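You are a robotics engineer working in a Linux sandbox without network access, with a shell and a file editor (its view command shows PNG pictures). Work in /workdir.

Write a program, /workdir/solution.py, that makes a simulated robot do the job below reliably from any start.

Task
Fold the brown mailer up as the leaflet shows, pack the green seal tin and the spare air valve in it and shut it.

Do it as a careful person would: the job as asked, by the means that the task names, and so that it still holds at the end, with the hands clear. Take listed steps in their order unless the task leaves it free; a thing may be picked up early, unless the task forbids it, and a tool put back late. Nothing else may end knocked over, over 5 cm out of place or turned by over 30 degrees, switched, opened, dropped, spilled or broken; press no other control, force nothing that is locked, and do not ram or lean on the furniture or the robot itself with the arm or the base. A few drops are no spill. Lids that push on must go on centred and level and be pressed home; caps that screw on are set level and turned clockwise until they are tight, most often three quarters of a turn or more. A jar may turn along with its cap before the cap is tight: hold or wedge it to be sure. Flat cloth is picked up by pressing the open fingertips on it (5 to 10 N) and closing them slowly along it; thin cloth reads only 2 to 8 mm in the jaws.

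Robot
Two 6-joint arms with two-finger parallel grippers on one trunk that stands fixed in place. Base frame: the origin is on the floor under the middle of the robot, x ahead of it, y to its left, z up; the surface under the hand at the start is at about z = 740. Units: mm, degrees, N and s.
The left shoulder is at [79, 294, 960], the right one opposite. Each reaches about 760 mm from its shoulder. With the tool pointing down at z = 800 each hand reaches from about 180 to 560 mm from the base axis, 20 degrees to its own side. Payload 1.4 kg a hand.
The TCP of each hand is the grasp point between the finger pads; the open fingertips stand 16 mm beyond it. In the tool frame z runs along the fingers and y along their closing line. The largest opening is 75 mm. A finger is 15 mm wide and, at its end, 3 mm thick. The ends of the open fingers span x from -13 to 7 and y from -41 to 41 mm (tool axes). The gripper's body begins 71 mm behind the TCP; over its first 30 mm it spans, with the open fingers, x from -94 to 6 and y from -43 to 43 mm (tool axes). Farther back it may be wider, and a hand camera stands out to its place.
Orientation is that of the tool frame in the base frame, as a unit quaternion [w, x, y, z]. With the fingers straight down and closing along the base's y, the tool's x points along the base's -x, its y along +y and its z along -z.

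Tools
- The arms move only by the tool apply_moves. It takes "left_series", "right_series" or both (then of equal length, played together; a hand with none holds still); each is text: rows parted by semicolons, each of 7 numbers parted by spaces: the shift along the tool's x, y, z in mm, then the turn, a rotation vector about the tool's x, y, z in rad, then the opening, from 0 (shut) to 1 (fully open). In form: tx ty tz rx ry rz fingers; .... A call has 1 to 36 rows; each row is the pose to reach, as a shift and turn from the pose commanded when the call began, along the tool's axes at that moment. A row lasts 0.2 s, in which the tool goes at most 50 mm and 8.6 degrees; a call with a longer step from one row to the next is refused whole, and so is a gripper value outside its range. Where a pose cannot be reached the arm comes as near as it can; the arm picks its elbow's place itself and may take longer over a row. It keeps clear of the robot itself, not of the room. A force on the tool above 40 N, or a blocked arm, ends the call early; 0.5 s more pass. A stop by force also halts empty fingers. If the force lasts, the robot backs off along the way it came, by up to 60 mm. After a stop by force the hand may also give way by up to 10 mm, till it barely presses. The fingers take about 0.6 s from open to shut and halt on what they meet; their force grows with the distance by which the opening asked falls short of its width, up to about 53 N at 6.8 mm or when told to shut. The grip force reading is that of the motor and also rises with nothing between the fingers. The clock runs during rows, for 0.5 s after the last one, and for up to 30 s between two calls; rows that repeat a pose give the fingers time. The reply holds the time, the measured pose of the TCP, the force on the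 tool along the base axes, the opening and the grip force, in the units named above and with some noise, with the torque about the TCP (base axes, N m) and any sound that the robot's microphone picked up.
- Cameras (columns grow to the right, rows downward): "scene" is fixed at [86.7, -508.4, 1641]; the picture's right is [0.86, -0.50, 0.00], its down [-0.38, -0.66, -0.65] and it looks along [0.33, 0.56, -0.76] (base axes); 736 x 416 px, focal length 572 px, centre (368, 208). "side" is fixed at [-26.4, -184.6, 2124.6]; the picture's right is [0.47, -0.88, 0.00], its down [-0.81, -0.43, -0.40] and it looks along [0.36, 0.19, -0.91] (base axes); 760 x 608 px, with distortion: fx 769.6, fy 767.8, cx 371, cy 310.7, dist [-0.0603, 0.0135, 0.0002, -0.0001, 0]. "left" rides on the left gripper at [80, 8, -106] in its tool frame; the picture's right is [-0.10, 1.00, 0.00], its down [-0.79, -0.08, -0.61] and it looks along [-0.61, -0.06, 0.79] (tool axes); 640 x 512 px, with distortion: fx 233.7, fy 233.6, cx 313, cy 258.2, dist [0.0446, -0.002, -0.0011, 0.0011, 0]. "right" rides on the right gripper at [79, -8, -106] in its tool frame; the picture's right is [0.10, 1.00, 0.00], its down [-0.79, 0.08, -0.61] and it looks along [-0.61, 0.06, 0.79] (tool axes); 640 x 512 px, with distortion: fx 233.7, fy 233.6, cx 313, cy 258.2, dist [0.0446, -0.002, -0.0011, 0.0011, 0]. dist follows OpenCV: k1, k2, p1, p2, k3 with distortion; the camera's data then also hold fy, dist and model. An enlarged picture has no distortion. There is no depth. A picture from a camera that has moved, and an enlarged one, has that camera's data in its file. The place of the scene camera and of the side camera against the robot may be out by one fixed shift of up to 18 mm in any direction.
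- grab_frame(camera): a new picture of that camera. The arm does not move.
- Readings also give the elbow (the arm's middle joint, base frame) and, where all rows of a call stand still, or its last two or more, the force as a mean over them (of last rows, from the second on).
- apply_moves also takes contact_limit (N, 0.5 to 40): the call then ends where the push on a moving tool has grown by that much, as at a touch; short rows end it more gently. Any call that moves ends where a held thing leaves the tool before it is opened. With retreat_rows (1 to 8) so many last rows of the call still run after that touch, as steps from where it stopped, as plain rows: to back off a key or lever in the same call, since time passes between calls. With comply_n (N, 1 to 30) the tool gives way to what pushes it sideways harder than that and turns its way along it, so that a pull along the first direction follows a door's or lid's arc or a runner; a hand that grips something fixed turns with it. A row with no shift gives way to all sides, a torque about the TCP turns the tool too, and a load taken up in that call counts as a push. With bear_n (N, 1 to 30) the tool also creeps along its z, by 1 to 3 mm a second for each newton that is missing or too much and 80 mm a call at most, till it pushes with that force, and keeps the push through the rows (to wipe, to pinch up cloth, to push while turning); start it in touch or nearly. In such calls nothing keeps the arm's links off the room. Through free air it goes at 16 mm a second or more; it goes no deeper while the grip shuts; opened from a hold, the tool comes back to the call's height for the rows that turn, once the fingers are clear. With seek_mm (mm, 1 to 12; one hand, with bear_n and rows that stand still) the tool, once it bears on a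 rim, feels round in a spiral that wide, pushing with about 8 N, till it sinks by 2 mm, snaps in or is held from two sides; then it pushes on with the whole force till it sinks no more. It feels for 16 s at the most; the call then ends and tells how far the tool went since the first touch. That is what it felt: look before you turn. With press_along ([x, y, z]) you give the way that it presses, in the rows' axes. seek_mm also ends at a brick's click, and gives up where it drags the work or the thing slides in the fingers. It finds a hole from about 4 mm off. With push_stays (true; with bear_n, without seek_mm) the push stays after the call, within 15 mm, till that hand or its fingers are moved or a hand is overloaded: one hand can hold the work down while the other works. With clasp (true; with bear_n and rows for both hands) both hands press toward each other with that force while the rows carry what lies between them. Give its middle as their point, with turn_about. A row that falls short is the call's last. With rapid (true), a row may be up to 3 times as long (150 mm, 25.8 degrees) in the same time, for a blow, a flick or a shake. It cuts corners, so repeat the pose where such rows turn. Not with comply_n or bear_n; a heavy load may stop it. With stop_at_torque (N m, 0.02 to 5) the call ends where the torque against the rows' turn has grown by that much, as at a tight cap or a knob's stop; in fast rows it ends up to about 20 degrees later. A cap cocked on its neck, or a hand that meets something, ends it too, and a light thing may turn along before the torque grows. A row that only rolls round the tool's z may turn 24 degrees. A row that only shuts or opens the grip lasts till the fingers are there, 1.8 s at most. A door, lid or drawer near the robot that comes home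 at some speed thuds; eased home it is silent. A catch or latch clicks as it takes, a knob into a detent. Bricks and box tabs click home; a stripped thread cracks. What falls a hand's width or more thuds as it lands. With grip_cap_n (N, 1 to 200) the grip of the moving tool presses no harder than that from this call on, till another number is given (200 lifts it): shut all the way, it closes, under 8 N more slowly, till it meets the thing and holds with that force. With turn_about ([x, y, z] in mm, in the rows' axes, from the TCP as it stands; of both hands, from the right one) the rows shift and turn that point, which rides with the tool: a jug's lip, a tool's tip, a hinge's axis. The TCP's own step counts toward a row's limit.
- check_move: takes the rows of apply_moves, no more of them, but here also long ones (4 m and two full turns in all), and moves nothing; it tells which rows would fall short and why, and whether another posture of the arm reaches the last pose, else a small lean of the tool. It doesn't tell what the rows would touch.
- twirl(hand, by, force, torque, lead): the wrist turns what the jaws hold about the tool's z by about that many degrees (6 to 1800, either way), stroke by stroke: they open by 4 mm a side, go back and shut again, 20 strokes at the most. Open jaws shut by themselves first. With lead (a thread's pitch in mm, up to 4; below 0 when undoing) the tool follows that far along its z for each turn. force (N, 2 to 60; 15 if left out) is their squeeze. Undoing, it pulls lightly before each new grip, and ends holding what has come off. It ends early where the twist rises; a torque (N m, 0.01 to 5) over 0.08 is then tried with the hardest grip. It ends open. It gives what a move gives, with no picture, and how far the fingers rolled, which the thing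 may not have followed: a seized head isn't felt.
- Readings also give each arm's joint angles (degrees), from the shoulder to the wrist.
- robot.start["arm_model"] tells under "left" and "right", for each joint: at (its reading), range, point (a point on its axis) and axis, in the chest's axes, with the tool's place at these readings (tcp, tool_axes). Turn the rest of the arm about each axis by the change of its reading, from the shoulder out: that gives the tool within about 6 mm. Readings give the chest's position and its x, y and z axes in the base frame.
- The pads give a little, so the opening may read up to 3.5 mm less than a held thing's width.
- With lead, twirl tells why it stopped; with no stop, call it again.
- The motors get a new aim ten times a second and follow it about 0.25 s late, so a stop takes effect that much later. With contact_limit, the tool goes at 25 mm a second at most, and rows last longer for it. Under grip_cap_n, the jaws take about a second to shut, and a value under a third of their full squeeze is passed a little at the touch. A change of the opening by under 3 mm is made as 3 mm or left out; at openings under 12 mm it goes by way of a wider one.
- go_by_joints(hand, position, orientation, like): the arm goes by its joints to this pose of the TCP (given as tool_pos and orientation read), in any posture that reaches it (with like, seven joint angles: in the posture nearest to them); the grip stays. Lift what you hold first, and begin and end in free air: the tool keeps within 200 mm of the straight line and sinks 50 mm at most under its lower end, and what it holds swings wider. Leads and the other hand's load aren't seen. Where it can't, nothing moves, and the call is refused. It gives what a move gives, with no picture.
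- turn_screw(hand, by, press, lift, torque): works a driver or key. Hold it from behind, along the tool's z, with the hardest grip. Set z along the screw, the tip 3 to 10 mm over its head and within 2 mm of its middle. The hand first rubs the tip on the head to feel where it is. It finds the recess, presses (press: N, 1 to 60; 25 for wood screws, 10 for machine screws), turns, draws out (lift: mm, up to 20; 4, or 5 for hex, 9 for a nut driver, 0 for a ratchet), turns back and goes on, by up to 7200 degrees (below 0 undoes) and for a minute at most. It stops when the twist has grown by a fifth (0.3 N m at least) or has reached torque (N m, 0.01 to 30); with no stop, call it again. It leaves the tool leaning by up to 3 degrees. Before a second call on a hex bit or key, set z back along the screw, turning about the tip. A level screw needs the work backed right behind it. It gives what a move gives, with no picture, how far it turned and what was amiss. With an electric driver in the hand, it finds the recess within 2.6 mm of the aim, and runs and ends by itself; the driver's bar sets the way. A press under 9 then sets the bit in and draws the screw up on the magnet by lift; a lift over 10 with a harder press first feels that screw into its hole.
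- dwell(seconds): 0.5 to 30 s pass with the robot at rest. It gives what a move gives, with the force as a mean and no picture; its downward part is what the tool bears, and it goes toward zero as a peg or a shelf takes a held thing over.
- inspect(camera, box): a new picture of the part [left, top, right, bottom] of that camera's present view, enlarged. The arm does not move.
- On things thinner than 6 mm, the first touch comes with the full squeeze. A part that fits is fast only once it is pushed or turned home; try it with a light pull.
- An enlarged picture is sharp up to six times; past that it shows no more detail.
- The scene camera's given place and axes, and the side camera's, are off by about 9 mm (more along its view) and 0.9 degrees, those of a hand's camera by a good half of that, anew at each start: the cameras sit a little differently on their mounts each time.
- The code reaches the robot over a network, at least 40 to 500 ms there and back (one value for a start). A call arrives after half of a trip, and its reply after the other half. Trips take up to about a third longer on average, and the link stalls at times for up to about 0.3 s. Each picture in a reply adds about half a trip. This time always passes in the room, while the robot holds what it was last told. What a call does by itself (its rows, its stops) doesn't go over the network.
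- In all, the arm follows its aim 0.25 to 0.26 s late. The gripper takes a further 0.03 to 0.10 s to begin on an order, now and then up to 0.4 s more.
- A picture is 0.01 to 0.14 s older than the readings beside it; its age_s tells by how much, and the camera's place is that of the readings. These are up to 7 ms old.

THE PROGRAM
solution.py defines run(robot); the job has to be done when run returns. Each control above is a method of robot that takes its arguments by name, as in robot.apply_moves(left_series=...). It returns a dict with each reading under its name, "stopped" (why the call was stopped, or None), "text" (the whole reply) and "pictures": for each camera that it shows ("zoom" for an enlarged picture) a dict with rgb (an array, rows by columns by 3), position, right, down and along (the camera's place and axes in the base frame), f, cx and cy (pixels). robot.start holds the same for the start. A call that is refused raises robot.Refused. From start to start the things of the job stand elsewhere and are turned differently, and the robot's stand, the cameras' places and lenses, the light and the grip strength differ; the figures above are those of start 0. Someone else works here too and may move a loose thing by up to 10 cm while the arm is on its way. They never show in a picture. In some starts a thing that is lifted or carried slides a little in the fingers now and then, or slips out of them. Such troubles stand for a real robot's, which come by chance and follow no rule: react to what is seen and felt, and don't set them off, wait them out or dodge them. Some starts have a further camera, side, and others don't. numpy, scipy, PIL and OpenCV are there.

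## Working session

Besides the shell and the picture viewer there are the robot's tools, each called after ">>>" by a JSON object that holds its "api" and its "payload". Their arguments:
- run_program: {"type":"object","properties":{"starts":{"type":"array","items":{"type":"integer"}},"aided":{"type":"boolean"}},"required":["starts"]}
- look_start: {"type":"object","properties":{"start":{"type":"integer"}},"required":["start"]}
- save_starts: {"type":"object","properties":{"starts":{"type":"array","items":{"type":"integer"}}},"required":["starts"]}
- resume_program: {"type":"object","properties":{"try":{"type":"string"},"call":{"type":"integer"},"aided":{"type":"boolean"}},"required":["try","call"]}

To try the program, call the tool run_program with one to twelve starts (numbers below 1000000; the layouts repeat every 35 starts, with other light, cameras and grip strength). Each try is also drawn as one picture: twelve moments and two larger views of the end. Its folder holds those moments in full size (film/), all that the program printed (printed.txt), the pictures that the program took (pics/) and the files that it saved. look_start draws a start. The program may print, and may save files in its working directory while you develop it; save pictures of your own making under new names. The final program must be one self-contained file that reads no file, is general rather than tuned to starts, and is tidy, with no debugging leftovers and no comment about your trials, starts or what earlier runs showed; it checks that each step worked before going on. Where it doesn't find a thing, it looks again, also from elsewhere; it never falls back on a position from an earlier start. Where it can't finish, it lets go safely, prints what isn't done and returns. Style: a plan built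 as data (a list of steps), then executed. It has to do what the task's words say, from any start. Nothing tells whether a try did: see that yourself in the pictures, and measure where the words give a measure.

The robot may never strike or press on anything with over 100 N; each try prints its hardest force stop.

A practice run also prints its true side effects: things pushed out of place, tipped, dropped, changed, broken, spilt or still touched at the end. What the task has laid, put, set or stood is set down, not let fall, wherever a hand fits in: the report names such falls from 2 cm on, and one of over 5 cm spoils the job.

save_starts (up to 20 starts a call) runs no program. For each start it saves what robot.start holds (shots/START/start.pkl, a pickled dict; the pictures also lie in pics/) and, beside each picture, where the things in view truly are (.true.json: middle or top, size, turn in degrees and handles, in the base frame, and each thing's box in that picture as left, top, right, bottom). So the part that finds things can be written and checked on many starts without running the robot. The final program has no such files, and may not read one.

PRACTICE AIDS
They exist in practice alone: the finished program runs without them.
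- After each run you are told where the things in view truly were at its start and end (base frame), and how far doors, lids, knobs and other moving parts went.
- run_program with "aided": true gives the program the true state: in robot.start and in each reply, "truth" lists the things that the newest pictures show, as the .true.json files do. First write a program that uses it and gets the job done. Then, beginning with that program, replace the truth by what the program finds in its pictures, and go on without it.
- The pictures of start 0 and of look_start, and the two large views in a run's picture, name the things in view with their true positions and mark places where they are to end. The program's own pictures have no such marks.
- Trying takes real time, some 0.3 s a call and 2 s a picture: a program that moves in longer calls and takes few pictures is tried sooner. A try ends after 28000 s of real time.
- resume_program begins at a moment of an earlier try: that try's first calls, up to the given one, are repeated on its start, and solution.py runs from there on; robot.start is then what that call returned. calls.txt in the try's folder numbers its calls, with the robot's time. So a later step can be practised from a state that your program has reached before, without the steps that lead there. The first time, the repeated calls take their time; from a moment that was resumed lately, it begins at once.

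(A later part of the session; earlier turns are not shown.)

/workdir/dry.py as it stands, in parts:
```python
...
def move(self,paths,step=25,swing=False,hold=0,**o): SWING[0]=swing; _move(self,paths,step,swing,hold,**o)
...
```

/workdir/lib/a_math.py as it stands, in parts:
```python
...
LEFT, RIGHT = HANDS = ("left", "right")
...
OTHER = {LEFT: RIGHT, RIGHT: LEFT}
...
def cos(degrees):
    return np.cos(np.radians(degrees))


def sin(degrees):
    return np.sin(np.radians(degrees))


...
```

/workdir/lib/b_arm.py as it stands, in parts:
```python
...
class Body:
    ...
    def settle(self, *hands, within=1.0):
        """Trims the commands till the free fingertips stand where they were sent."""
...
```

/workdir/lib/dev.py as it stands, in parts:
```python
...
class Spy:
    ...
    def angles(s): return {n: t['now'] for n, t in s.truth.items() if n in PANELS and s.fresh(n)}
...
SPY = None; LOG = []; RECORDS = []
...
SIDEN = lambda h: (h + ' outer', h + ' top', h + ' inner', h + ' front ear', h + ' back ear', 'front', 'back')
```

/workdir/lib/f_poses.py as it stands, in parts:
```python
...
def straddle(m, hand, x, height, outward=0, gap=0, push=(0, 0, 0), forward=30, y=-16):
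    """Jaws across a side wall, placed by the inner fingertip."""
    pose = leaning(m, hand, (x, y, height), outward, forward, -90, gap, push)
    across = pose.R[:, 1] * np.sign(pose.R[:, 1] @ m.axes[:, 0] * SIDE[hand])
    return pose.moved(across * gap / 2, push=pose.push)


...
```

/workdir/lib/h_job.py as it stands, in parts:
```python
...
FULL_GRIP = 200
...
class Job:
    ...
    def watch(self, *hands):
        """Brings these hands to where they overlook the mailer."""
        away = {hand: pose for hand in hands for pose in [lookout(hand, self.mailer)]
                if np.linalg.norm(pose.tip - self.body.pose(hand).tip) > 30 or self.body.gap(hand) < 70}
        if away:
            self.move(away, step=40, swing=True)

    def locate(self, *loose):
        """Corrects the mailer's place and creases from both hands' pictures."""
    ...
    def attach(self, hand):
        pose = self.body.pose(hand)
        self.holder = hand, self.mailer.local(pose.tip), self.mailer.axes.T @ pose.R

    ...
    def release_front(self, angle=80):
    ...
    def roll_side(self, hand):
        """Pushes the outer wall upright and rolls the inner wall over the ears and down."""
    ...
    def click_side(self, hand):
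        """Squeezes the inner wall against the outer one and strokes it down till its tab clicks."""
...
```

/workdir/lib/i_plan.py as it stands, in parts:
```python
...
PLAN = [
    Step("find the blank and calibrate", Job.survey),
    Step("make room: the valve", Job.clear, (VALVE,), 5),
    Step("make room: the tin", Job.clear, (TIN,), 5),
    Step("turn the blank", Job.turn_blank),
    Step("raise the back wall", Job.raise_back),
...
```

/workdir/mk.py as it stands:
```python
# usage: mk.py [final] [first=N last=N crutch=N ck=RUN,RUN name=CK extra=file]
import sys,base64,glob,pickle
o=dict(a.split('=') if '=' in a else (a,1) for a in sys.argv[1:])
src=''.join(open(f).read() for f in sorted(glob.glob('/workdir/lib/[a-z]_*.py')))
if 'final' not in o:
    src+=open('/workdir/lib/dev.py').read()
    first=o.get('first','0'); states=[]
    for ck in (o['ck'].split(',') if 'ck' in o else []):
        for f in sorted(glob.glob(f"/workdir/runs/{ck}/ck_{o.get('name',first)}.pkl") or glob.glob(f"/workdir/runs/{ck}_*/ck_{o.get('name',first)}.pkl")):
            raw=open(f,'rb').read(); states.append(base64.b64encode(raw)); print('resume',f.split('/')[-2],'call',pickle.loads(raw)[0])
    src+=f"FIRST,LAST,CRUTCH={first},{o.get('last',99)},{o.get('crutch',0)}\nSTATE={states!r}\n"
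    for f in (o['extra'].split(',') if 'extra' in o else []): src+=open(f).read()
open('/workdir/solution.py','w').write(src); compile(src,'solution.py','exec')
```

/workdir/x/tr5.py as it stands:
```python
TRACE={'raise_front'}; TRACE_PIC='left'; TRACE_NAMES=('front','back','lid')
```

```bash
cd /workdir; cat runs/088_start17/log.txt | cut -c1-200 | sed 's/ F\[[^]]*\]//g' | head -90
```

```text
 190  357 == 6 stand the back wall upright
 192  363    erect_back:1510: l [-148  139  129] g0 r [ 43 -50  33] g2 front=92 back=64
 194  365    erect_back:1511: l [-71 138 131] g0 r [ 43 -50  33] g2 front=92 back=64
 196  370    erect_back:1512: l [-75  16 148] g0 r [ 44 -52  34] g2 front=92 back=103 lid=-3
 199  377    erect_back:1514: l [-150   71  151] g0 r [ 43 -51  33] g2 front=92 back=82
 201  383    erect_back:1516: l [-170  -94  155] g75 r [ 43 -51  33] g2 front=92 back=82
 203  383  loc erect_back:1517 [ 405 -129  -88] err [-0.3 -2.   0.9] front=92 back=82(-1)  mis 0.00 0.2s 
 203  383 == 7 fold the left ears in
 205  386    fold_ears:1461: l [-121  -77   90] g0 r [ 43 -50  33] g2 front=93 back=82
 207  392    fold_ears:1462: l [-61 -23  43] g0 r [ 43 -49  33] g2 LFE=150 front=92 back=81
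 210  399    fold_ears:1464: l [-133    4   78] g0 r [ 43 -49  33] g2 LFE=87 front=92 back=81
 212  405    fold_ears:1467: l [-109   94   30] g0 r [ 43 -50  33] g2 LFE=87 front=92 back=81
 214  408    fold_ears:1468: l [-93  23  41] g0 r [ 43 -51  33] g2 LFE=87 LBE=94 front=93 back=80
 216  416    fold_ears:1470: l [-61  34  40] g0 r [ 43 -50  33] g2 LFE=87 LBE=136 front=93 back=69
 219  422    fold_ears:1473: l [-146    9   64] g0 r [ 43 -49  33] g2 LFE=86 LBE=78 front=93 back=69
 221  425    fold_ears:1475: l [-169  -77  158] g75 r [ 43 -49  33] g2 LFE=86 LBE=78 front=93 back=69
 223  425  loc fold_ears:1476 [ 404 -129  -88] err [-0.2 -1.6  1.1] front=93 back=69(-1) LFE=86(+9) LBE=78(+12)  mis 0.01 0.3s BAD
 223  425 == 8 crease the left side
 237  452  loc crease_side:1502 [ 418 -132  -89] err [-1.  -0.7  0.1] front=90 back=68(+0) LFE=87  mis 0.01 0.3s 
 237  452 == 9 fold the right ears in
 240  457  loc carry:1083 [416 -11 -91] err [-2.5 -1.   0.8] front=91 back=69 LFE=87  mis 0.01 0.2s 
 246  464  loc hold_front:1110 [415 -12 -91] err [-1.1 -0.4  0.6] LFE=87 LO=42 LBE=78  mis 0.02 0.3s 
 256  476  loc hold_front:1120 [420 -11 -90] err [-1.3  0.1  0.7] front=89 back=69 LFE=87 LO=42 LBE=78  mis 0.00 0.3s 
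 258  479    fold_ears:1461: l [-39 -53  33] g2 r [126 -75  90] g0 LO=42 LFE=87 LBE=78 front=89 back=69
 260  485    fold_ears:1462: l [-39 -54  33] g2 r [ 71 -26  35] g0 RFE=134 LO=42 LFE=87 LBE=78 front=89 back=69
 263  492    fold_ears:1464: l [-39 -54  33] g2 r [141   4  72] g0 RFE=78 LO=42 LFE=87 LBE=78 front=89 back=69
 265  498    fold_ears:1467: l [-39 -53  33] g2 r [116  91  24] g0 RFE=78 LO=42 LFE=87 LBE=78 front=89 back=69
 267  501    fold_ears:1468: l [-39 -55  33] g2 r [100  21  33] g0 RFE=78 RBE=86 LO=39 LFE=87 LBE=78 front=90 back=79
 269  509    fold_ears:1470: l [-39 -53  33] g2 r [71 37 34] g0 RFE=78 RBE=137 LO=39 LFE=87 LBE=78 front=90 back=67
 272  515    fold_ears:1473: l [-39 -53  33] g2 r [155  10  61] g0 RFE=78 RBE=79 LO=39 LFE=87 LBE=78 front=90 back=67
 274  518    fold_ears:1475: l [-39 -53  33] g2 r [177 -91 149] g75 RFE=78 RBE=79 LO=39 LFE=87 LBE=78 front=90 back=67
 276  518  loc fold_ears:1476 [414 -12 -93] err [-1.6  0.1  1.3] front=90 RFE=78(+2) back=67(-1) RBE=79(+4) LFE=87 LO=39 LBE=78  mis 0.00 0.4s 
 276  518 == 10 crease the right side
 292  548  loc crease_side:1502 [418  -6 -90] err [-1.9 -1.7  0.6] front=90 RFE=85 back=67(-0) LFE=87 LO=38 LBE=78  mis 0.01 0.4s 
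 292  548 == 11 roll the right side in and lock it
 294  552    roll_side:1524: l [-39 -52  34] g2 r [249 -36 165] g0 RO=84 RFE=85 RBE=79 LO=38 LFE=87 LBE=78 front=90 back=67
 296  555    roll_side:1525: l [-39 -52  34] g2 r [186 -23  43] g0 RO=41 RFE=85 RBE=79 LO=38 LFE=87 LBE=78 front=90 back=67
 298  559    roll_side:1526: l [-39 -52  34] g2 r [112 -21  82] g40 RO=87 RT=3 RFE=89 RBE=88 LO=38 LFE=87 LBE=78 front=90 back=67
 300  562    roll_side:1527: l [-39 -52  34] g2 r [ 78 -22  49] g49 RO=90 RT=54 RI=42 RFE=90 RBE=92 LO=38 LFE=87 LBE=78 front=90 back=67
 302  562  loc roll_side:1529 [417  -6 -90] err [-2.7 -0.5  0.3] front=90 RFE=90 RO=90 back=67 RT=54(+11) RBE=92 LFE=87 RI=42(-12) LO=38 LBE=78  mis 0.01 0.3s 
 304  565    roll_side:1531: l [-38 -51  34] g2 r [ 81 -20  44] g45 RO=90 RT=65 RI=51 RFE=90 RBE=93 LO=38 LFE=87 LBE=78 front=90 back=67
 306  567    roll_side:1531: l [-38 -51  34] g2 r [ 81 -19  41] g34 RO=89 RT=69 RI=65 RFE=89 RBE=92 LO=38 LFE=87 LBE=78 front=90 back=67
 307  570    STOP roll_side:1531 stopped in row 3 (right hand): the held thing left the tool; the commanded pose is now the measured one
 308  570    roll_side:1531: l [-38 -50  34] g2 r [ 85 -19  36] g21 RO=89 RT=63 RI=95 RFE=89 RBE=89 LO=38 LFE=87 LBE=78 front=90 back=67
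 310  571    click_side:1540: l [-38 -50  34] g2 r [ 86 -16  30] g21 RO=89 RT=60 RI=102 RFE=89 RBE=89 LO=38 LFE=87 LBE=78 front=90 back=67
 312  574    click_side:1542: l [-38 -50  34] g2 r [ 91 -15  29] g8 RO=90 RT=59 RI=121 RFE=90 RBE=90 LO=38 LFE=87 LBE=78 front=90 back=66
 314  576    click_side:1543: l [-38 -50  34] g2 r [ 91 -15  29] g8 RO=90 RT=58 RI=121 RFE=90 RBE=90 LO=38 LFE=87 LBE=78 front=90 back=66
 316  578    click_side:1546: l [-38 -49  34] g2 r [ 92 -16  27] g8 RO=90 RT=58 RI=121 RFE=90 RBE=90 LO=38 LFE=87 LBE=78 front=90 back=66
 318  580    click_side:1546: l [-38 -49  34] g2 r [ 95 -20  21] g8 RO=90 RT=58 RI=121 RFE=90 RBE=90 LO=38 LFE=87 LBE=78 front=90 back=66
 320  582    click_side:1552: l [-37 -49  35] g2 r [ 88 -15  28] g20 RO=90 RT=48 RI=116 RFE=90 RBE=89 LO=38 LFE=87 LBE=78 front=90 back=66
 322  585    click_side:1542: l [-37 -50  35] g2 r [ 91 -16  28] g8 RO=90 RT=56 RI=124 RFE=90 RBE=90 LO=38 LFE=87 LBE=78 front=90 back=66
 324  587    click_side:1543: l [-37 -50  35] g2 r [ 91 -16  28] g9 RO=90 RT=56 RI=123 RFE=90 RBE=90 LO=38 LFE=87 LBE=78 front=90 back=66
 326  588    click_side:1546: l [-38 -50  34] g2 r [ 92 -16  25] g9 RO=90 RT=58 RI=122 RFE=90 RBE=90 LO=38 LFE=87 LBE=78 front=90 back=66
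 328  590    click_side:1546: l [-38 -50  34] g2 r [ 95 -20  19] g9 RO=90 RT=58 RI=121 RFE=90 RBE=90 LO=38 LFE=87 LBE=78 front=90 back=65
 330  593    click_side:1552: l [-35 -49  35] g2 r [ 91 -17  28] g19 RO=90 RT=48 RI=123 RFE=90 RBE=90 LO=38 LFE=87 LBE=78 front=90 back=65
 332  596    click_side:1542: l [-35 -49  35] g2 r [ 94 -16  29] g8 RO=90 RT=56 RI=124 RFE=90 RBE=90 LO=38 LFE=87 LBE=78 front=90 back=65
 334  598    click_side:1543: l [-35 -49  35] g2 r [ 94 -16  29] g8 RO=90 RT=56 RI=123 RFE=90 RBE=90 LO=38 LFE=87 LBE=78 front=90 back=65
 336  600    click_side:1546: l [-37 -50  34] g2 r [ 92 -18  24] g8 RO=90 RT=57 RI=122 RFE=90 RBE=90 LO=38 LFE=87 LBE=78 front=90 back=65
 338  602    click_side:1546: l [-37 -50  34] g2 r [ 95 -20  18] g8 RO=90 RT=57 RI=122 RFE=90 RBE=90 LO=38 LFE=87 LBE=78 front=90 back=65
 340  604    click_side:1552: l [-36 -50  35] g2 r [ 90 -18  27] g20 RO=90 RT=46 RI=119 RFE=90 RBE=90 LO=38 LFE=87 LBE=77 front=91 back=65
 342  610    click_side:1553: l [-36 -50  35] g2 r [151 -16  94] g70 RO=52 RT=35 RI=74 RFE=86 RBE=79 LO=38 LFE=87 LBE=77 front=90 back=65
 342  610 PRINT roll the right side in and lock it: the side wall's tab has not clicked
 346  617 PRINT NOT DONE 11 roll the right side in and lock it
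```

```bash
cd /workdir; python3 mk.py first=5 last=6 crutch=1 ck=075_start17 extra=x/tr5.py; sed -i "s/TRACE_PIC='left'/TRACE_PIC='scene'/" solution.py; grep -n "on the way" -r runs/0[4-7]*/printed.txt | head -3
```

```text
resume 075_start17 call 167
```

>>> {"api": "resume_program", "payload": {"try": "075_start17", "call": 167, "aided": true}}

```text
start 17: the program ran to its end; ended at 361 s after 33 calls; force stops 0; side effects: parcel front is still touched; picture: runs/089_start17/film.png
truly, at the start (base frame, mm): brown mailer middle [478.0, 32.0, 741.0], turned -171.0 degrees; green seal tin middle [373.0, 213.0, 748.0], turned -3.0 degrees; brown mailer inside top [479.0, 28.0, 743.0], turned -171.0 degrees; spare air valve middle [382.0, -257.0, 749.0], turned 108.0 degrees; brown mailer right front ear middle [355.0, 95.0, 741.0], turned to -0.0 degrees (shut 90.0, open 0.0); brown mailer right lid wing middle [400.0, -144.0, 741.0], turned to 0.0 degrees (shut 90.0, open 0.0); brown mailer right back ear middle [379.0, -64.0, 741.0], turned to 0.0 degrees (shut 90.0, open 0.0); brown mailer front wall middle [466.0, 113.0, 741.0], turned to 0.0 degrees (shut 90.0, open 0.0); brown mailer right inner wall middle [290.0, 3.0, 741.0], turned to -0.0 degrees (shut 90.0, open 0.0); brown mailer right wall top middle [322.0, 8.0, 741.0], turned to -0.0 degrees (shut 90.0, open 0.0); brown mailer right outer wall middle [356.0, 13.0, 741.0], turned to -0.0 degrees (shut 90.0, open 0.0); brown mailer lid middle [503.0, -128.0, 741.0], turned to -0.0 degrees (shut 90.0, open 0.0); brown mailer back wall middle [491.0, -49.0, 741.0], turned to -0.0 degrees (shut 90.0, open 0.0); brown mailer tuck flap middle [515.0, -204.0, 741.0],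 turned to -0.0 degrees (shut 90.0, open 0.0); brown mailer left front ear middle [577.0, 129.0, 741.0], turned to -0.0 degrees (shut 90.0, open 0.0); brown mailer left outer wall middle [601.0, 51.0, 741.0], turned to -0.0 degrees (shut 90.0, open 0.0)
truly, at the end (base frame, mm): brown mailer middle [409.0, -130.0, 741.0], turned -90.0 degrees; green seal tin middle [393.0, 300.0, 748.0], turned -5.0 degrees; brown mailer inside top [413.0, -130.0, 743.0], turned -90.0 degrees; spare air valve middle [378.0, -429.0, 749.0], turned 178.0 degrees; brown mailer front wall middle [359.0, -130.0, 772.0], turned to 92.4 degrees (shut 90.0, open 0.0); brown mailer right front ear middle [357.0, -243.0, 771.0], turned to -1.2 degrees (shut 90.0, open 0.0); brown mailer right outer wall middle [408.0, -254.0, 742.0], turned to 0.6 degrees (shut 90.0, open 0.0); brown mailer back wall middle [474.0, -131.0, 769.0], turned to 63.9 degrees (shut 90.0, open 0.0); brown mailer right wall top middle [408.0, -288.0, 742.0], turned to -0.1 degrees (shut 90.0, open 0.0); brown mailer right back ear middle [472.0, -243.0, 768.0], turned to 0.2 degrees (shut 90.0, open 0.0); brown mailer left front ear middle [359.0, -18.0, 771.0], turned to -1.2 degrees (shut 90.0, open 0.0); brown mailer right inner wall middle [408.0, -321.0, 742.0], turned to -0.1 degrees (shut 90.0, open 0.0); brown mailer lid middle [510.0, -131.0, 841.0], turned to -0.8 degrees (shut 90.0, open 0.0); brown mailer right lid wing middle [509.0, -235.0, 841.0], turned to 0.1 degrees (shut 90.0, open 0.0); brown mailer left outer wall middle [410.0, -6.0, 742.0], turned to 0.8 degrees (shut 90.0, open 0.0); brown mailer left inner wall middle [410.0, 60.0, 743.0], turned to 0.0 degrees (shut 90.0, open 0.0)
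truly, parts that move: brown mailer right front ear turns from 90 (shut) to 0 (open) degrees: -0 at the start, -4 to -0 on the way, -1.2 at the end; brown mailer right lid wing turns from 90 (shut) to 0 (open) degrees: 0 at the start, 0 to 0.1 on the way, 0.1 at the end; brown mailer right back ear turns from 90 (shut) to 0 (open) degrees: 0 at the start, -6.2 to 0.2 on the way, 0.2 at the end; brown mailer front wall turns from 90 (shut) to 0 (open) degrees: 0 at the start, -1.1 to 137.7 on the way, 92.4 at the end; brown mailer right inner wall turns from 90 (shut) to 0 (open) degrees: -0 at the start, -0.1 to -0 on the way, -0.1 at the end; brown mailer right wall top turns from 90 (shut) to 0 (open) degrees: -0 at the start, -0.1 to -0 on the way, -0.1 at the end; brown mailer right outer wall turns from 90 (shut) to 0 (open) degrees: -0 at the start, -2.1 to 0.8 on the way, 0.6 at the end; brown mailer lid turns from 90 (shut) to 0 (open) degrees: -0 at the start, -0.8 to 13.8 on the way, -0.8 at the end
DONE 360s
```

```bash
cd /workdir; cat runs/089_start17/log.txt | cut -c1-230; ls runs/089_start17/pics | grep scene.png
```

```text
 167  296 == 5 raise the front wall
 169  296  loc raise_front:1421 [ 403  -46 -174] err [-2.7 -0.3  0.7] back=80(-1)  mis 0.01 0.3s 
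 171  302    raise_front:1427: l [  66 -174  154] F[-3  1  0] g75 r [ 40   7 204] F[ 5  4 -3] g50 front=-1 back=80 lid=1
 173  304    raise_front:1428: l [  67 -174  154] F[-2  1  0] g75 r [ 42  23 136] F[1 0 2] g50 front=-1 back=80 lid=1
 179  310    raise_front:1430: l [  67 -174  154] F[-2  2  0] g75 r [ 40  27 136] F[ 4  4 -1] g2 front=-1 back=79 lid=1
 181  315    raise_front:1432: l [  67 -174  154] F[-2  1  1] g75 r [ 36 174  71] F[ 0 -1  9] g2 front=6 back=139 lid=14
 183  319    raise_front:1433: l [ 28  93 117] F[ 3 -8  0] g0 r [ 36 174  70] F[-1  0  8] g2 front=6 back=140 lid=13
 185  322    raise_front:1434: l [32 89 34] F[ 2 -4 26] g0 r [ 36 174  70] F[-1 -1  7] g2 front=6 back=141 lid=12
 188  333    raise_front:1436: l [  64 -178  155] F[-3  3  0] g75 r [ 37 174  70] F[-1  1  8] g2 front=6 back=141 lid=12
 190  339    raise_front:1437: l [  66 -177  155] F[-3  3  0] g75 r [ 37 -43  37] F[0 0 5] g2 front=86 back=72 lid=1
 192  342    raise_front:1439: l [  67 -177  155] F[-4  2  1] g75 r [ 35 -23  23] F[ 0  3 11] g2 front=138 back=57 lid=-1
 195  354    raise_front:1441: l [  67 -178  154] F[-2  2  0] g75 r [ 36 -53  35] F[1 1 6] g2 front=90 back=63 lid=-1
 197  354  loc raise_front:1443 [ 408  -45 -175] err [-4.  -0.5  1. ] front=90 back=63(-0)  mis 0.01 0.3s 
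 200  360  loc carry:1083 [ 409 -130  -90] err [-0.4 -1.4  0.2] front=92 back=64  mis 0.01 0.2s 
 200  360 PRINT DONE 360s
206_scene.png
208_scene.png
214_scene.png
216_scene.png
218_scene.png
220_scene.png
223_scene.png
225_scene.png
227_scene.png
230_scene.png
```

```bash
cd /workdir; grep -il "click" runs/0[3-7]*/printed.txt | head -20; for f in $(grep -il "click" runs/0[3-7]*/printed.txt | head -6); do echo == $f; grep -n -i -B9 -m1 "click" $f | cut -c1-220; done
```

```text
runs/066_start17/printed.txt
runs/067_start17/printed.txt
runs/068_start17/printed.txt
runs/075_start17/printed.txt
runs/075_start4/printed.txt
runs/077_start17/printed.txt
runs/079_start17/printed.txt
== runs/066_start17/printed.txt
2-up [88.8 -6.4 26.7] [ 2.  3. -5.] 22.2 RO=89 RT=81 RI=82 back=91 RFE=89 front=83 [445.0, -40.0, 743.0] -86.
3-      grip 0.4
4-shut [92.  -8.2 27.6] [-0. -0. -1.] 8.6 RO=90 RT=70 RI=110 back=91 RBE=90 RFE=90 front=84 [445.0, -39.0, 743.0] -87.
5-      grip 60.0
6-CHECKPOINT shut call 195
7-cap [92.1 -8.4 27.4] [1. 1. 1.] 9.0 RO=90 RT=70 RI=110 back=91 RBE=90 RFE=90 front=84 [445.0, -39.0, 743.0] -87.
8-      grip 14.4
9-10 [93.2 -9.7 20.8] [-3. -0. 19.] 9.0 RO=90 RT=72 RI=108 back=91 RBE=90 RFE=90 front=84 [445.0, -39.0, 741.0] -87.
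10-      grip 14.5
11:   HEAR 202 heard: click
== runs/067_start17/printed.txt
1:   HEAR 197 heard: click
== runs/068_start17/printed.txt
1-up [-110.7  -13.7   84.8] [-5.  5.  4.] 40.4 LO=73 LT=27 LI=7 back=90? LBE=87 LFE=87 front=85 [426.0, -130.0, 741.0] -89.
2-flat [-75.2 -13.4  57.8] [-3.  4.  4.] 43.6 LO=88 LT=82 LI=11 back=90? LBE=89 LFE=89 front=86 [426.0, -130.0, 741.0] -89.
3-135 [-78.5 -13.   42.3] [-4.  5.  6.] 34.8 LO=88 LT=98 LI=30 back=90? LBE=89 LFE=90 front=86 [426.0, -129.0, 741.0] -89.
4-160 [-84.7 -11.4  37.7] [-4.  4.  4.] 22.8 LO=89 LT=98 LI=58 back=90? LBE=89 LFE=89 front=86 [429.0, -128.0, 741.0] -88.
5-in [-86.3  -6.3  32.4] [-5.  7.  4.] 22.0 LO=89 LT=98 LI=62 back=90? LBE=89 LFE=89 front=86 [429.0, -128.0, 741.0] -88.
6-shut [-86.7  -6.3  32.8] [-3.  5.  7.] 14.2 LO=90 LT=72 LI=100 back=90? LBE=91 LFE=91 front=86 [430.0, -128.0, 741.0] -89.
7-cap [-89.5  -5.8  32.8] [0. 1. 4.] 9.0 LO=90 LT=70 LI=110 back=90? LBE=90 LFE=90 front=86 [431.0, -128.0, 741.0] -89.
8:   HEAR 241 heard: click
== runs/075_start17/printed.txt
1-raise and lock the right side: stopped in row 6 (left hand): the force on the tool passed its limit at 45 N (the readings are from after the stop); the commanded pose is now the measured one
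2:raise and lock the right side: the side wall's tab has not clicked
== runs/075_start4/printed.txt
1:raise and lock the right side: the side wall's tab has not clicked
== runs/077_start17/printed.txt
1:raise and lock the right side: the side wall's tab has not clicked
```

```bash
cd /workdir; for r in 060 061 062 063 064 065 066 067; do echo == $r; head -c 1800 runs/${r}_start17/printed.txt | cut -c1-190; done; tail -40 runs/066_start17/solution.py | cut -c1-220
```

```text
== 060
a [87.2 -5.1 14.8] [-5. -2.  3.] 35.8 RO=88 RT=66 RI=91 back=91 RFE=89 front=83 [443.0, -39.0, 742.0] -87.
push [111.4 -10.5  10.7] [ 6.  7. -3.] 36.0 RO=90 RT=66 RI=114 back=91 RFE=90 front=83 [443.0, -40.0, 742.0] -87.
shut [ 96.  -12.9  12.6] [-0. -1.  4.] 8.6 RO=90 RT=67 RI=113 back=91 RFE=90 front=83 [444.0, -41.0, 744.0] -87.
lean- [ 89.2 -10.9  15.4] [ -6. -10.   6.] 9.0 RO=90 RT=69 RI=111 back=91 RFE=90 front=83 [446.0, -34.0, 745.0] -88.
down [ 84.7 -14.2   5.3] [ 1. -8. 25.] 9.6 RO=90 RT=70 RI=110 back=91 RFE=90 front=83 [446.0, -28.0, 741.0] -88.
open [ 91.1 -12.3  18.3] [ 6.  4. -3.] 44.4 RO=90 RT=68 RI=98 back=91 RFE=90 front=83 [446.0, -28.0, 741.0] -88.
up [88.8 -9.6 99.8] [ 1.  0. -4.] 44.4 RO=52 RT=43 RI=66 back=91 RFE=81 front=82? [451.0, -31.0, 742.0] -85.
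free [ 89.5 -10.8 100.1] [ 1.  1. -4.] 44.4 RO=51 RT=43 RI=66 back=78 RFE=81 front=82 [448.0, -31.0, 741.0] -84.
free [ 89.4 -10.6 100.5] [ 2.  0. -3.] 44.4 RO=51 RT=43 RI=66 back=78? RBE=76 RFE=81 front=82 [448.0, -31.0, 741.0] -84.
   place [448. -31. -84.] was [436. -36. -90.] 
CHECKPOINT one call 216
== 061
   place [436. -36. -90.] was [433.1 -38.7 -90.4] 
over [-97.1   0.7  70.3] [-1.  1.  3.] 75.0 LO=-0 LT=1 LI=1? back=68 LBE=76 LFE=71 front=83 [436.0, -36.0, 741.0] -90.
CHECKPOINT over call 167
75 [-96.5   2.9  61.2] [-5.  3.  9.] 75.0 LO=-0 LT=1 LI=1? back=64 LBE=80 LFE=71 front=83 [436.0, -36.0, 741.0] -90.
60 [-97.1  -3.5  58.7] [-3.  1. 13.] 59.6 LO=0 LT=1 LI=1? back=77 LBE=81 LFE=71 front=83 [436.0, -36.0, 741.0] -90.
45 [-96.8  -5.8  55.8] [-2.  4. 17.] 44.8 LO=0 LT=1 LI=1? back=77? LBE=80 LFE=71 front=83 [436.0, -36.0, 741.0] -90.
28 [-96.   -4.9  51.3] [-4.  4. 18.] 27.2 LO=0 LT=1? LI=1? back=92 LBE=84 LFE=72 front=84 [436.0, -36.0, 741.0] -90.
CHECKPOINT rails call 179
135 [ 82.6 -18.9  35.8] [-4. -2.  4.] 35.6 RO=87 RT=79 RI=58 back=91 RBE=89 RFE=89 front=84 [436.0, -36.0, 741.0] -90.
160 [ 86.7 -17.9  30.6] [-6. -2.  4.] 22.0 RO=89 RT=86 RI=74 back=91 RBE=89 RFE=89 front=84 [436.0, -36.0, 741.0] -90.
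a [88.3 -4.2 17.9] [-8. -2.  6.] 22.4 RO=90 RT=87 RI=77 back=91 RBE=90 RFE=89 front=84 [439.0, -37.0, 741.0] -88.
shut [92.3 -5.  17.1] [ 1.  1. 13.] 8.6 RO=90 RT=70 RI=110 back=91 RBE=90 RFE=90 front=85 [440.0, -37.0, 741.0] -88.
open [95.2 -9.4 19.4] [ 5.  3. -4.] 44.2 RO=90 RT=70 RI=109 back=91 RBE=90 RFE=90 front=85 [444.0, -38.0, 742.0] -86.
== 062
75 [-96.8   2.9  60.9] [-4.  3. 10.] 75.0 LO=-0 LT=1 back=64 LBE=79 LFE=71 front=83 [436.0, -36.0, 741.0] -90.
60 [-96.9  -3.1  58.4] [-0.  2. 14.] 59.6 LO=0 LT=1 back=76 LBE=80 LFE=71 front=83 [436.0, -36.0, 741.0] -90.
45 [-95.7  -3.4  56.1] [-6.  4. 16.] 44.8 LO=0 LT=1? back=86 LBE=82 LFE=71 front=82 [437.0, -36.0, 741.0] -91.
28 [-95.6  -3.   51.6] [-5.  2. 19.] 27.2 LO=0 LT=1? back=92 LBE=85 LFE=72 front=84 [437.0, -36.0, 741.0] -91.
135 [ 82.4 -19.   35.1] [-5. -1.  4.] 32.8 RO=87 RT=80 RI=59 back=91 RBE=89 RFE=89 front=84 [437.0, -36.0, 741.0] -91.
160 [ 87.3 -17.5  30.8] [-6. -2.  3.] 19.8 RO=89 RT=80 RI=80 back=91 RBE=89 RFE=89 front=84 [437.0, -36.0, 741.0] -91.
a [88.4 -4.4 17.6] [-5. -2.  4.] 22.8 RO=89 RT=82 RI=82 back=91 RBE=89 RFE=89 front=84 [440.0, -38.0, 741.0] -89.
CHECKPOINT a call 188
19 [87.5 -5.9 16.6] [-7. -4.  9.] 19.8 RO=90 RT=80 RI=88 back=91 RBE=90 RFE=90 front=84 [440.0, -38.0, 741.0] -89.
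15 [90.9 -5.4 16.8] [2. 2. 9.] 15.2 RO=90 RT=71 RI=101 back=91 RBE=90 RFE=90 front=84 [440.0, -38.0, 741.0] -89.
   STOP 195 stopped in row 3 (right hand): the held thing left the tool; the commanded pose is now the measured one
11.5 [92.9 -5.1 16.6] [-1.  0.  2.] 10.6 RO=90 RT=69 RI=109 back=90 RBE=90 RFE=90 front=84 [440.0, -38.0, 741.0] -89.
open [88.7 -6.9 19.7] [ 0.  0. -3.] 44.4 RO=88 RT=66 RI=87 back=89 RBE=89 RFE=89 front=83 [441.0, -39.0, 741.0] -88.
== 063
   place [440. -38. -89.] was [436. -36. -90.] 
clamp [ 87.5 -10.9  16.1] [-9. -3. 11.] 17.0 RO=90 RT=73 RI=97 back=91 RBE=90 RFE=90 front=84 [440.0, -38.0, 741.0] -89.
left off [ 87.6 -11.1  16. ] [-6. -2. 11.] 16.8 RO=90 RT=73 RI=98 back=82 RBE=90 RFE=90 front=82 [440.0, -38.0, 741.0] -89.
   place [440. -38. -89.] was [440. -38. -89.] 
front [ 88.8 -10.8  14.6] [ 1. -1.  8.] 9.4 RO=90 RT=72 RI=108 back=82 RBE=90 RFE=90 front=90 [442.0, -37.0, 741.0] -90.
CHECKPOINT both call 204
11 [ 91.1 -12.2  12.1] [ 5.  4. -3.] 12.0 RO=90 RT=69 RI=108 back=81 RBE=89 RFE=90 front=90 [442.0, -37.0, 742.0] -90.
push [ 92.8 -12.3  11.7] [ 5.  6. -2.] 16.4 RO=90 RT=70 RI=106 back=81 RBE=89 RFE=90 front=90 [442.0, -37.0, 741.0] -90.
drag [ 93.9 -13.6   2.9] [-1.  4.  7.] 16.4 RO=90 RT=70 RI=107 back=81 RBE=90 RFE=90 front=90 [442.0, -37.0, 741.0] -90.
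open [89.2 -9.6 18.9] [ 0.  0. -5.] 44.0 RO=89 RT=66 RI=92 back=81 RBE=89 RFE=89 front=90 [442.0, -38.0, 741.0] -90.
== 064
   place [444. -38. -86.] was [436. -36. -90.] 
away [83.  -8.3 19.7] [-7. -4.  2.] 50.4 RO=87 RT=63 RI=80 back=91 RBE=89 RFE=89 front=84 [450.0, -41.0, 741.0] -83.
up [ 84.4 -11.   90.1] [ 1.  1. -4.] 50.4 RO=86 RT=62 RI=74 back=92 RBE=89 RFE=89 front=84? [450.0, -41.0, 742.0] -83.
over [ 92.  -14.7  87.7] [ 6.  3. -1.] 0.0 RO=85 RT=61 RI=72 back=92 RBE=89 RFE=89 front=84? [450.0, -41.0, 742.0] -83.
3 [ 90.2 -17.   62.3] [-0.  1. 10.] 0.0 RO=85 RT=62 RI=71 back=92? RBE=89 RFE=88 front=83 [450.0, -41.0, 741.0] -83.
8 [ 85.9 -17.8  55.3] [-4. -1.  4.] 0.0 RO=86 RT=61 RI=81 back=92? RBE=89 RFE=89 front=83 [450.0, -41.0, 741.0] -83.
15 [ 86.2 -21.9  48.6] [-1.  1.  4.] 0.0 RO=88 RT=59 RI=96 back=92? RBE=89 RFE=89 front=83 [450.0, -41.0, 741.0] -83.
up [ 86.  -11.1  90.2] [ 1.  1. -4.] 0.0 RO=85 RT=60 RI=72 back=92 RBE=89 RFE=88 front=83? [450.0, -41.0, 742.0] -83.
== 065
   place [450. -41. -83.] was [436. -36. -90.] 
CHECKPOINT J call 231
arc [ 66.3 -45.5  23.6] [ 6.  6. -2.] 42.0 RO=89 RT=52 RI=107 back=92 RBE=89? RFE=89 front=84 [450.0, -41.0, 741.0] -83.
front [ 69.1 -38.2  25.8] [-6. -0.  2.] 23.2 RO=88 RT=56 RI=102 back=92 RBE=89? RFE=89 front=86 [454.0, -42.0, 741.0] -81.
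push [ 81.7 -35.8  23.6] [ 5.  6. -3.] 23.0 RO=90 RT=63 RI=111 back=91 RBE=90 RFE=90 front=86 [456.0, -43.0, 742.0] -80.
push [ 86.9 -35.6  25. ] [-3.  1. -1.] 23.0 RO=90 RT=66 RI=114 back=91 RBE=90 RFE=90 front=86 [457.0, -43.0, 742.0] -79.
drag [ 89.4 -40.2  14.2] [-4. -0.  2.] 23.0 RO=90 RT=66 RI=114 back=91 RBE=90 RFE=90 front=85 [459.0, -44.0, 742.0] -78.
off [ 60.  -43.1  25.8] [ 2.  2. -3.] 40.0 RO=88 RT=65 RI=81 back=91 RBE=89 RFE=89 front=83 [460.0, -44.0, 742.0] -77.
== 066
   place [440. -38. -89.] was [436. -36. -90.] 
up [88.8 -6.4 26.7] [ 2.  3. -5.] 22.2 RO=89 RT=81 RI=82 back=91 RFE=89 front=83 [445.0, -40.0, 743.0] -86.
      grip 0.4
shut [92.  -8.2 27.6] [-0. -0. -1.] 8.6 RO=90 RT=70 RI=110 back=91 RBE=90 RFE=90 front=84 [445.0, -39.0, 743.0] -87.
      grip 60.0
CHECKPOINT shut call 195
cap [92.1 -8.4 27.4] [1. 1. 1.] 9.0 RO=90 RT=70 RI=110 back=91 RBE=90 RFE=90 front=84 [445.0, -39.0, 743.0] -87.
      grip 14.4
10 [93.2 -9.7 20.8] [-3. -0. 19.] 9.0 RO=90 RT=72 RI=108 back=91 RBE=90 RFE=90 front=84 [445.0, -39.0, 741.0] -87.
      grip 14.5
   HEAR 202 heard: click
18 [ 94.  -11.1  11.6] [-2. -1. 20.] 9.6 RO=90 RT=82 RI=98 back=91 RBE=90 RFE=90 front=88 [445.0, -39.0, 741.0] -87.
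      grip 12.9
24 [ 95.9 -13.8   1.6] [ 1.  1. 19.] 9.4 RO=90 RT=83 RI=98 back=91 RBE=90 RFE=90 front=88 [445.0, -39.0, 741.0] -87.
      grip 12.7
28 [ 97.1 -16.9  -4.1] [ 2.  1. 27.] 9.2 RO=90 RT=83 RI=98 back=91 RBE=90 RFE=90 front=88 [445.0, -39.0, 741.0] -87.
      grip 10.5
open [ 95.2 -16.6  18.5] [ 6.  3. -2.] 35.6 RO=90 RT=82 RI=97 back=91 RBE=90 RFE=89 front=88 [444.0, -39.0, 742.0] -88.
      grip 0.1
== 067
   HEAR 197 heard: click
click [ 94.  -11.5  10.5] [-0. -1. 18.] 9.4 RO=90 RT=84 RI=97 back=91 RBE=90 RFE=90 front=88 [445.0, -39.0, 741.0] -87.
   place [444. -39. -88.] was [440. -38. -89.] 
off [-160.9  -21.7   99.6] [ 2. -1. -4.] 27.6 LO=1 LT=1 back=91? LBE=76 LFE=70 front=88 [444.0, -39.0, 741.0] -88.
off [ 90.2 -23.4  35.2] [ 1. -0. 11.] 9.0 RO=90 RT=84 RI=97 back=91? RBE=90 RFE=90 front=88 [444.0, -39.0, 741.0] -88.
   place [ 427. -124.  -89.] was [ 424.1 -125.7  -88.1] 
CHECKPOINT one call 216
under [-186.   -13.    12.1] [-3.  6.  4.] 0.0 LO=5 LT=4 LI=4 back=91 LBE=76 LFE=70 front=89 [430.0, -139.0, 778.0] -89.
down [-185.6  -13.6   21.5] [-2.  0. -2.] 0.0 LO=13 LT=10 LI=9 back=90 LBE=76 LFE=70 front=89 [425.0, -130.0, 741.0] -89.
up [-176.1  -14.1   45.6] [ 2.  2. -7.] 0.0 LO=15 LT=21 LI=14 back=90 LBE=77 LFE=71 front=88 [426.0, -130.0, 742.0] -89.
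up [-158.7  -13.3   67.8] [-1.  3. -4.] 9.0 LO=34 LT=27 LI=10 back=90? LBE=80 LFE=77 front=85 [426.0, -130.0, 741.0] -89.
up [-133.8  -13.    84. ] [ 0.  1. -5.] 24.8 LO=59 LT=21 LI=7 back=90? LBE=86 LFE=84 front=85 [426.0, -130.0, 741.0] -89.
up [-111.6  -14.6   83.7] [-5.  4.  1.] 39.6 LO=76 LT=21 LI=6 back=90? LBE=88 LFE=87 front=86 [426.0, -130.0, 741.0] -89.
        c=vec(np.interp(a,[0,180],[93.3,86.6]),np.interp(a,[0,90,180],[63,66,63])); n=vec(cos(a),sin(a)); p=c+r*vec(-sin(a),cos(a))+2.5*n
        return j.I(s,*p,l,g,(-f*n[0],0,-f*n[1]))
    def raise_side(j,s,tilt=80):
        b,h,o,m=j.body,HAND[s],HAND[-s],j.m; j.follow(); held=b.aimed(o)
        I=lambda *a,**k: j.I(s,*a,**k); roll=lambda *a: j.roll(s,*a)
        up=lambda a,l,g,f=1.5,r=92: I(93.3+r*cos(a)+4*sin(a),1.5+r*sin(a)-4*cos(a),l,g,push=(-f*sin(a),0,f*cos(a)))
        def tilted(e):
            c=m.point(0,-51.5,1.5); T=about(m.axes[:,0],90-e); return Pose(c+T@(held.tip-c),T@held.R,push=held.push)
        b.move({h:I(250,70,52),o:held.moved((0,0,45))},step=30,swing=True)
        b.move({h:[I(240,14,52),I(183,13,52)]},step=12)
        b.move({h:up(15,52,0,1),o:tilted(tilt)},step=8); j.st('down',s,*N)
        b.move({h:[up(30,52,0),up(50,52,10),up(70,50,25),up(88,48,40)]},step=10); m.angles[h+' outer']=90; j.st('raised',s,*N); b.move({o:held},step=3); j.follow()
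        b.move({h:[roll(20,46,40),roll(45,42,42),roll(70,32,44),roll(95,24,44)]},step=7); m.angles[h+' top']=90; j.st('flat',s,*N); j.follow()
    def eargrip(j,s,w,e,gap=None,out=0,f=0,d=25,hh=32):
        T=about((1,0,0),w-90)@about(UP,90-e); c=vec(90,51.5,1.5); along=vec(0,sin(48),-cos(48))
        return j.pose(s,c+T@(vec(0,-d,hh)-out*along),T@along,T@vec(0,-1,0),gap,push=(0,0,-f))
    def finish_side(j,s):
        b,h,m=j.body,HAND[s],j.m; I=lambda *a,**k: j.I(s,*a,**k); roll=lambda *a: j.roll(s,*a)
        def go(p,**k):
            for _ in range(3):
                ok=b.move({h:p},**k); t=[l for l in b.reply.get('text','').split('\n') if 'sound' in l.lower() or 'click' in l or 'heard' in l]
                if t: print('   ',t)
                if ok: break
        go([roll(112,20,42),roll(135,14,35,2)],step=5); j.st(135,s,*N)
        go([roll(160,6,22,1)],step=4); j.st(160,s,*N)
        go([I(88,30,0,0,(0,0,-2))],step=4,hold=3); m.angles.update({h+' inner':90}); j.st('shut',s,*N)
        go([I(72,30,0,36)],hold=2); j.st('open',s,*N)
N=('outer','top','inner','back','back ear','front ear','front')
def run(robot):
    j=Job(robot); b,m,spy=j.body,j.m,j.spy; s=1; h='right'; I=lambda *a,**k: j.I(s,*a,**k); roll=lambda *a: j.roll(s,*a)
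    def go(tag,p,**k):
        for _ in range(2):
            if b.move({h:p},**k): break
        j.st(tag,s,*N); print('      grip',b.reply['right_grip_force'])
    true_place(spy,j.eyes,m); P=lambda z,f=0,g=0: I(90,z,0,g,(0,0,-f),ly=20,Y=-4)
    go('up',[I(80,28,0,22,ly=20,Y=-4)],step=3)
    go('shut',[P(28)],step=3,hold=3); j.ck('shut')
    go('cap',[P(28)],step=3,hold=3,grip_cap_n=12)
    for z,f in ((26,10),(24,18),(20,24),(16,28)): go(f,[P(z,f)],step=2,hold=1)
    go('open',[I(72,22,0,36,ly=20,Y=-8)],step=5,hold=3,grip_cap_n=200)
```

```bash
cd /workdir; grep -h "loc raise_back\|loc fold_ears\|loc raise_front\|loc crease" runs/075_start2/log.txt runs/075_start4/log.txt | cut -c1-170 | tail -22; cat clear.py | head -40
```

```text
 119  197  loc raise_back:1345 [ 415  -47 -175] err [-4.3  1.8  0.8] back=-0(-0)  mis 0.01 0.3s 
 124  207  loc raise_back:1350 [ 415  -47 -175] err [-5.3  1.2  0.7] back=-0(-2)  mis 0.00 0.3s 
 131  219  loc raise_back:1350 [ 415  -47 -175] err [-5.1  1.3  0.6] back=0(-2)  mis 0.00 0.3s 
 138  231  loc raise_back:1350 [ 415  -48 -176] err [-5.8  1.5  1.4] back=6(-2)  mis 0.00 0.3s 
 151  264  loc raise_back:1369 [ 430  -57 -175] err [-4.5  2.8  0.9] back=76(-0)  mis 0.01 0.3s 
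 153  264  loc raise_front:1400 [ 430  -57 -175] err [-4.9  3.   1. ] back=76(-0)  mis 0.01 0.3s 
 166  293  loc raise_front:1417 [ 433  -56 -176] err [-6.8  3.4  1.3] front=90 back=59(-0)  mis 0.01 0.3s 
 181  336  loc fold_ears:1452 [ 395 -223  -89] err [-1.5  1.9  1.1] LFE=70(+10) front=93 LBE=77(+15) back=67(-1)  mis 0.00 0.3s BAD
 212  397  loc fold_ears:1452 [393  21 -91] err [-5.6  2.5  1.1] LFE=70 front=92 RFE=80(+0) LBE=77 back=67(-0) RBE=76(-12)  mis 0.00 0.4s BAD
 125  240  loc raise_back:1345 [ 415  -46 -177] err [-4.  -4.1 -0.3] back=-0(-0)  mis 0.01 0.3s 
 130  253  loc raise_back:1350 [ 415  -46 -177] err [-4.3 -3.7 -0.4] back=-0(-2)  mis 0.00 0.3s 
 137  267  loc raise_back:1350 [ 415  -46 -177] err [-4.1 -4.  -0.5] back=0(-2)  mis 0.00 0.3s 
 144  281  loc raise_back:1350 [ 415  -47 -177] err [-4.3 -3.5 -0.4] back=7(-1)  mis 0.00 0.3s 
 157  317  loc raise_back:1369 [ 413  -49 -176] err [-3.7 -3.3 -0.5] back=78(-1)  mis 0.01 0.3s 
 159  317  loc raise_front:1400 [ 413  -49 -176] err [-3.4 -3.3 -0.5] back=78(-1)  mis 0.01 0.3s 
 172  350  loc raise_front:1417 [ 418  -50 -176] err [-4.7 -2.7 -1.2] front=90 back=59(-0)  mis 0.01 0.3s 
 187  398  loc fold_ears:1452 [ 407 -147  -89] err [-4.2 -2.1 -0.4] LFE=105(-29) front=93 back=67(-1) LBE=76(+14)  mis 0.00 0.4s BAD
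 218  466  loc fold_ears:1452 [390  44 -86] err [-3.3 -2.  -0.5] RBE=74(-10) RFE=78(-12) LFE=80(+21) front=92 back=68(+0) LBE=76  mis 0.00 0.4s BAD
# development: point-cloud model of a hand and wrist, for clearances
import numpy as np
from scipy.spatial import cKDTree
def _box(x0,x1,y0,y1,z0,z1,s=6):
    g=np.meshgrid(*[np.linspace(a,b,max(2,int(abs(b-a)/s)+1)) for a,b in ((x0,x1),(y0,y1),(z0,z1))],indexing='ij')
    P=np.stack(g,-1); m=np.ones(P.shape[:3],bool); m[1:-1,1:-1,1:-1]=False; return P[m]
def _cyl(a,b,r,s=7):
    a,b=np.array(a,float),np.array(b,float); z=(b-a)/np.linalg.norm(b-a); x=np.cross(z,[.3,.5,.8]); x/=np.linalg.norm(x); y=np.cross(z,x)
    t=np.linspace(0,2*np.pi,int(6.3*r/s),endpoint=False); ring=np.cos(t)[:,None]*x+np.sin(t)[:,None]*y
    return np.concatenate([a+f*(b-a)+r*ring for f in np.linspace(0,1,int(np.linalg.norm(b-a)/s)+2)]+[c+k*r*ring for c in (a,b) for k in (.3,.65)])
def finger(gap,side):
    P=[]
    for z in np.arange(16,-49,-2.5):
        x0=np.interp(-z,[-16,-14,-3,16,32,41,45],[-8,-10,-20,-40,-60,-80,-100]); th=np.interp(-z,[-16,11,29,48],[3,6.4,14,21])
        for x in np.linspace(x0,7,max(3,int((7-x0)/4))):
            P+= [(x,side*gap/2,z),(x,side*(gap/2+th*np.interp(x,[x0,min(x0+25,-1)],[.5 if z<0 else 1,1])),z)]
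    return np.array(P)
def parts(hand,gap):
    cy=8 if hand=='left' else -8
    w=35+gap/2
    return {'finger':np.r_[finger(gap,1),finger(gap,-1)],'carriage':_box(-100,7,-w,w,-48,-60),'body':_box(-100,6,-43,43,-60,-85),
      'motor':_cyl((-44,0,-85),(-44,0,-195),29),'camera':np.r_[_box(64,96,cy-16,cy+16,-106,-138),_cyl((0,cy,-80),(70,cy,-122),6)]}
_cache={}
def cloud(arm,p,R,gap):
    key=(arm.hand,round(gap))
    if key not in _cache: _cache[key]=parts(arm.hand,gap)
    out={k:p+v@R.T for k,v in _cache[key].items()}
    q=arm.solve(p,R); pts,_=arm.chain(q)
    o=np.array([np.cos(np.radians(q[0])),np.sin(np.radians(q[0])),0]); ac=np.array([-o[1],o[0],0])
    lean=np.radians(q[1]+q[2]+q[3]); x=o*np.cos(lean)-np.array([0,0,1])*np.sin(lean)
    out['j5']=_cyl(pts[3]-30*x,pts[3]-85*x,30); out['j4']=_cyl(pts[2]-35*ac,pts[2]+35*ac,32); out['fore']=_cyl(pts[1],pts[2],33,12)
    return out
def nearest(A,B):
    best=(1e9,)
    for ka,a in A.items():
        t=cKDTree(a)
        for kb,b in B.items():
            if np.linalg.norm(a.mean(0)-b.mean(0))>350: continue
            d=t.query(b,distance_upper_bound=min(best[0],200))[0].min()
            if d<best[0]: best=(d,ka,kb)
```

```bash
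cd /workdir; cat > x/j2.py <<'EOF'
TRACE={'hold_ears','roll_side','click_side'}; TRACE_PIC='scene'; TRACE_NAMES=(*SIDEN(RIGHT)[:5],*SIDEN(LEFT)[:5],'front','back','lid','left wing','right wing')
_st=st
def st(tag,*names,pic=None):
    if pic: SPY.grab_frame(camera=pic)
    _st(tag,*[n for n in names if n in SPY.truth and abs(SPY.truth[n]['now'])>2.5], pic=None); 
def ear_grip(m, hand, height, gap=0, press=0, back=0):
    return straddle(m, hand, 91 - gap / 2, height + back * cos(48), 0, gap, (0, 0, -press), 48, 13 - back * sin(48))
def hold_ears(self, hand):
    m = self.mailer
    self.release_front(90)
    self.watch(*HANDS); self.locate("back")
    self.move({hand: ear_grip(m, hand, 50, 34, back=75)}, step=30, swing=True)
    self.move({hand: ear_grip(m, hand, 26, 34)}, step=12)
    self.body.settle(hand)
    self.move({hand: ear_grip(m, hand, 26)}, hold=6, grip_cap_n=10)
    for z, f in ((22, 3), (18, 5), (14, 7), (12, 9)):
        self.move({hand: ear_grip(m, hand, z, press=f)}, step=2)
    self.move({hand: ear_grip(m, hand, 14, press=7)}, hold=3, grip_cap_n=FULL_GRIP)
    self.attach(hand); m.angles.update(front=91, back=91)
    self.locate("back")
def lock_side(self, hand):
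    hold_ears(self, OTHER[hand])
    self.roll_side(hand)
    self.click_side(hand)
PLAN[11].action = lock_side
EOF
python3 mk.py first=11 last=12 crutch=1 ck=087_start17 extra=x/j2.py
```

```text
resume 087_start17 call 271
```

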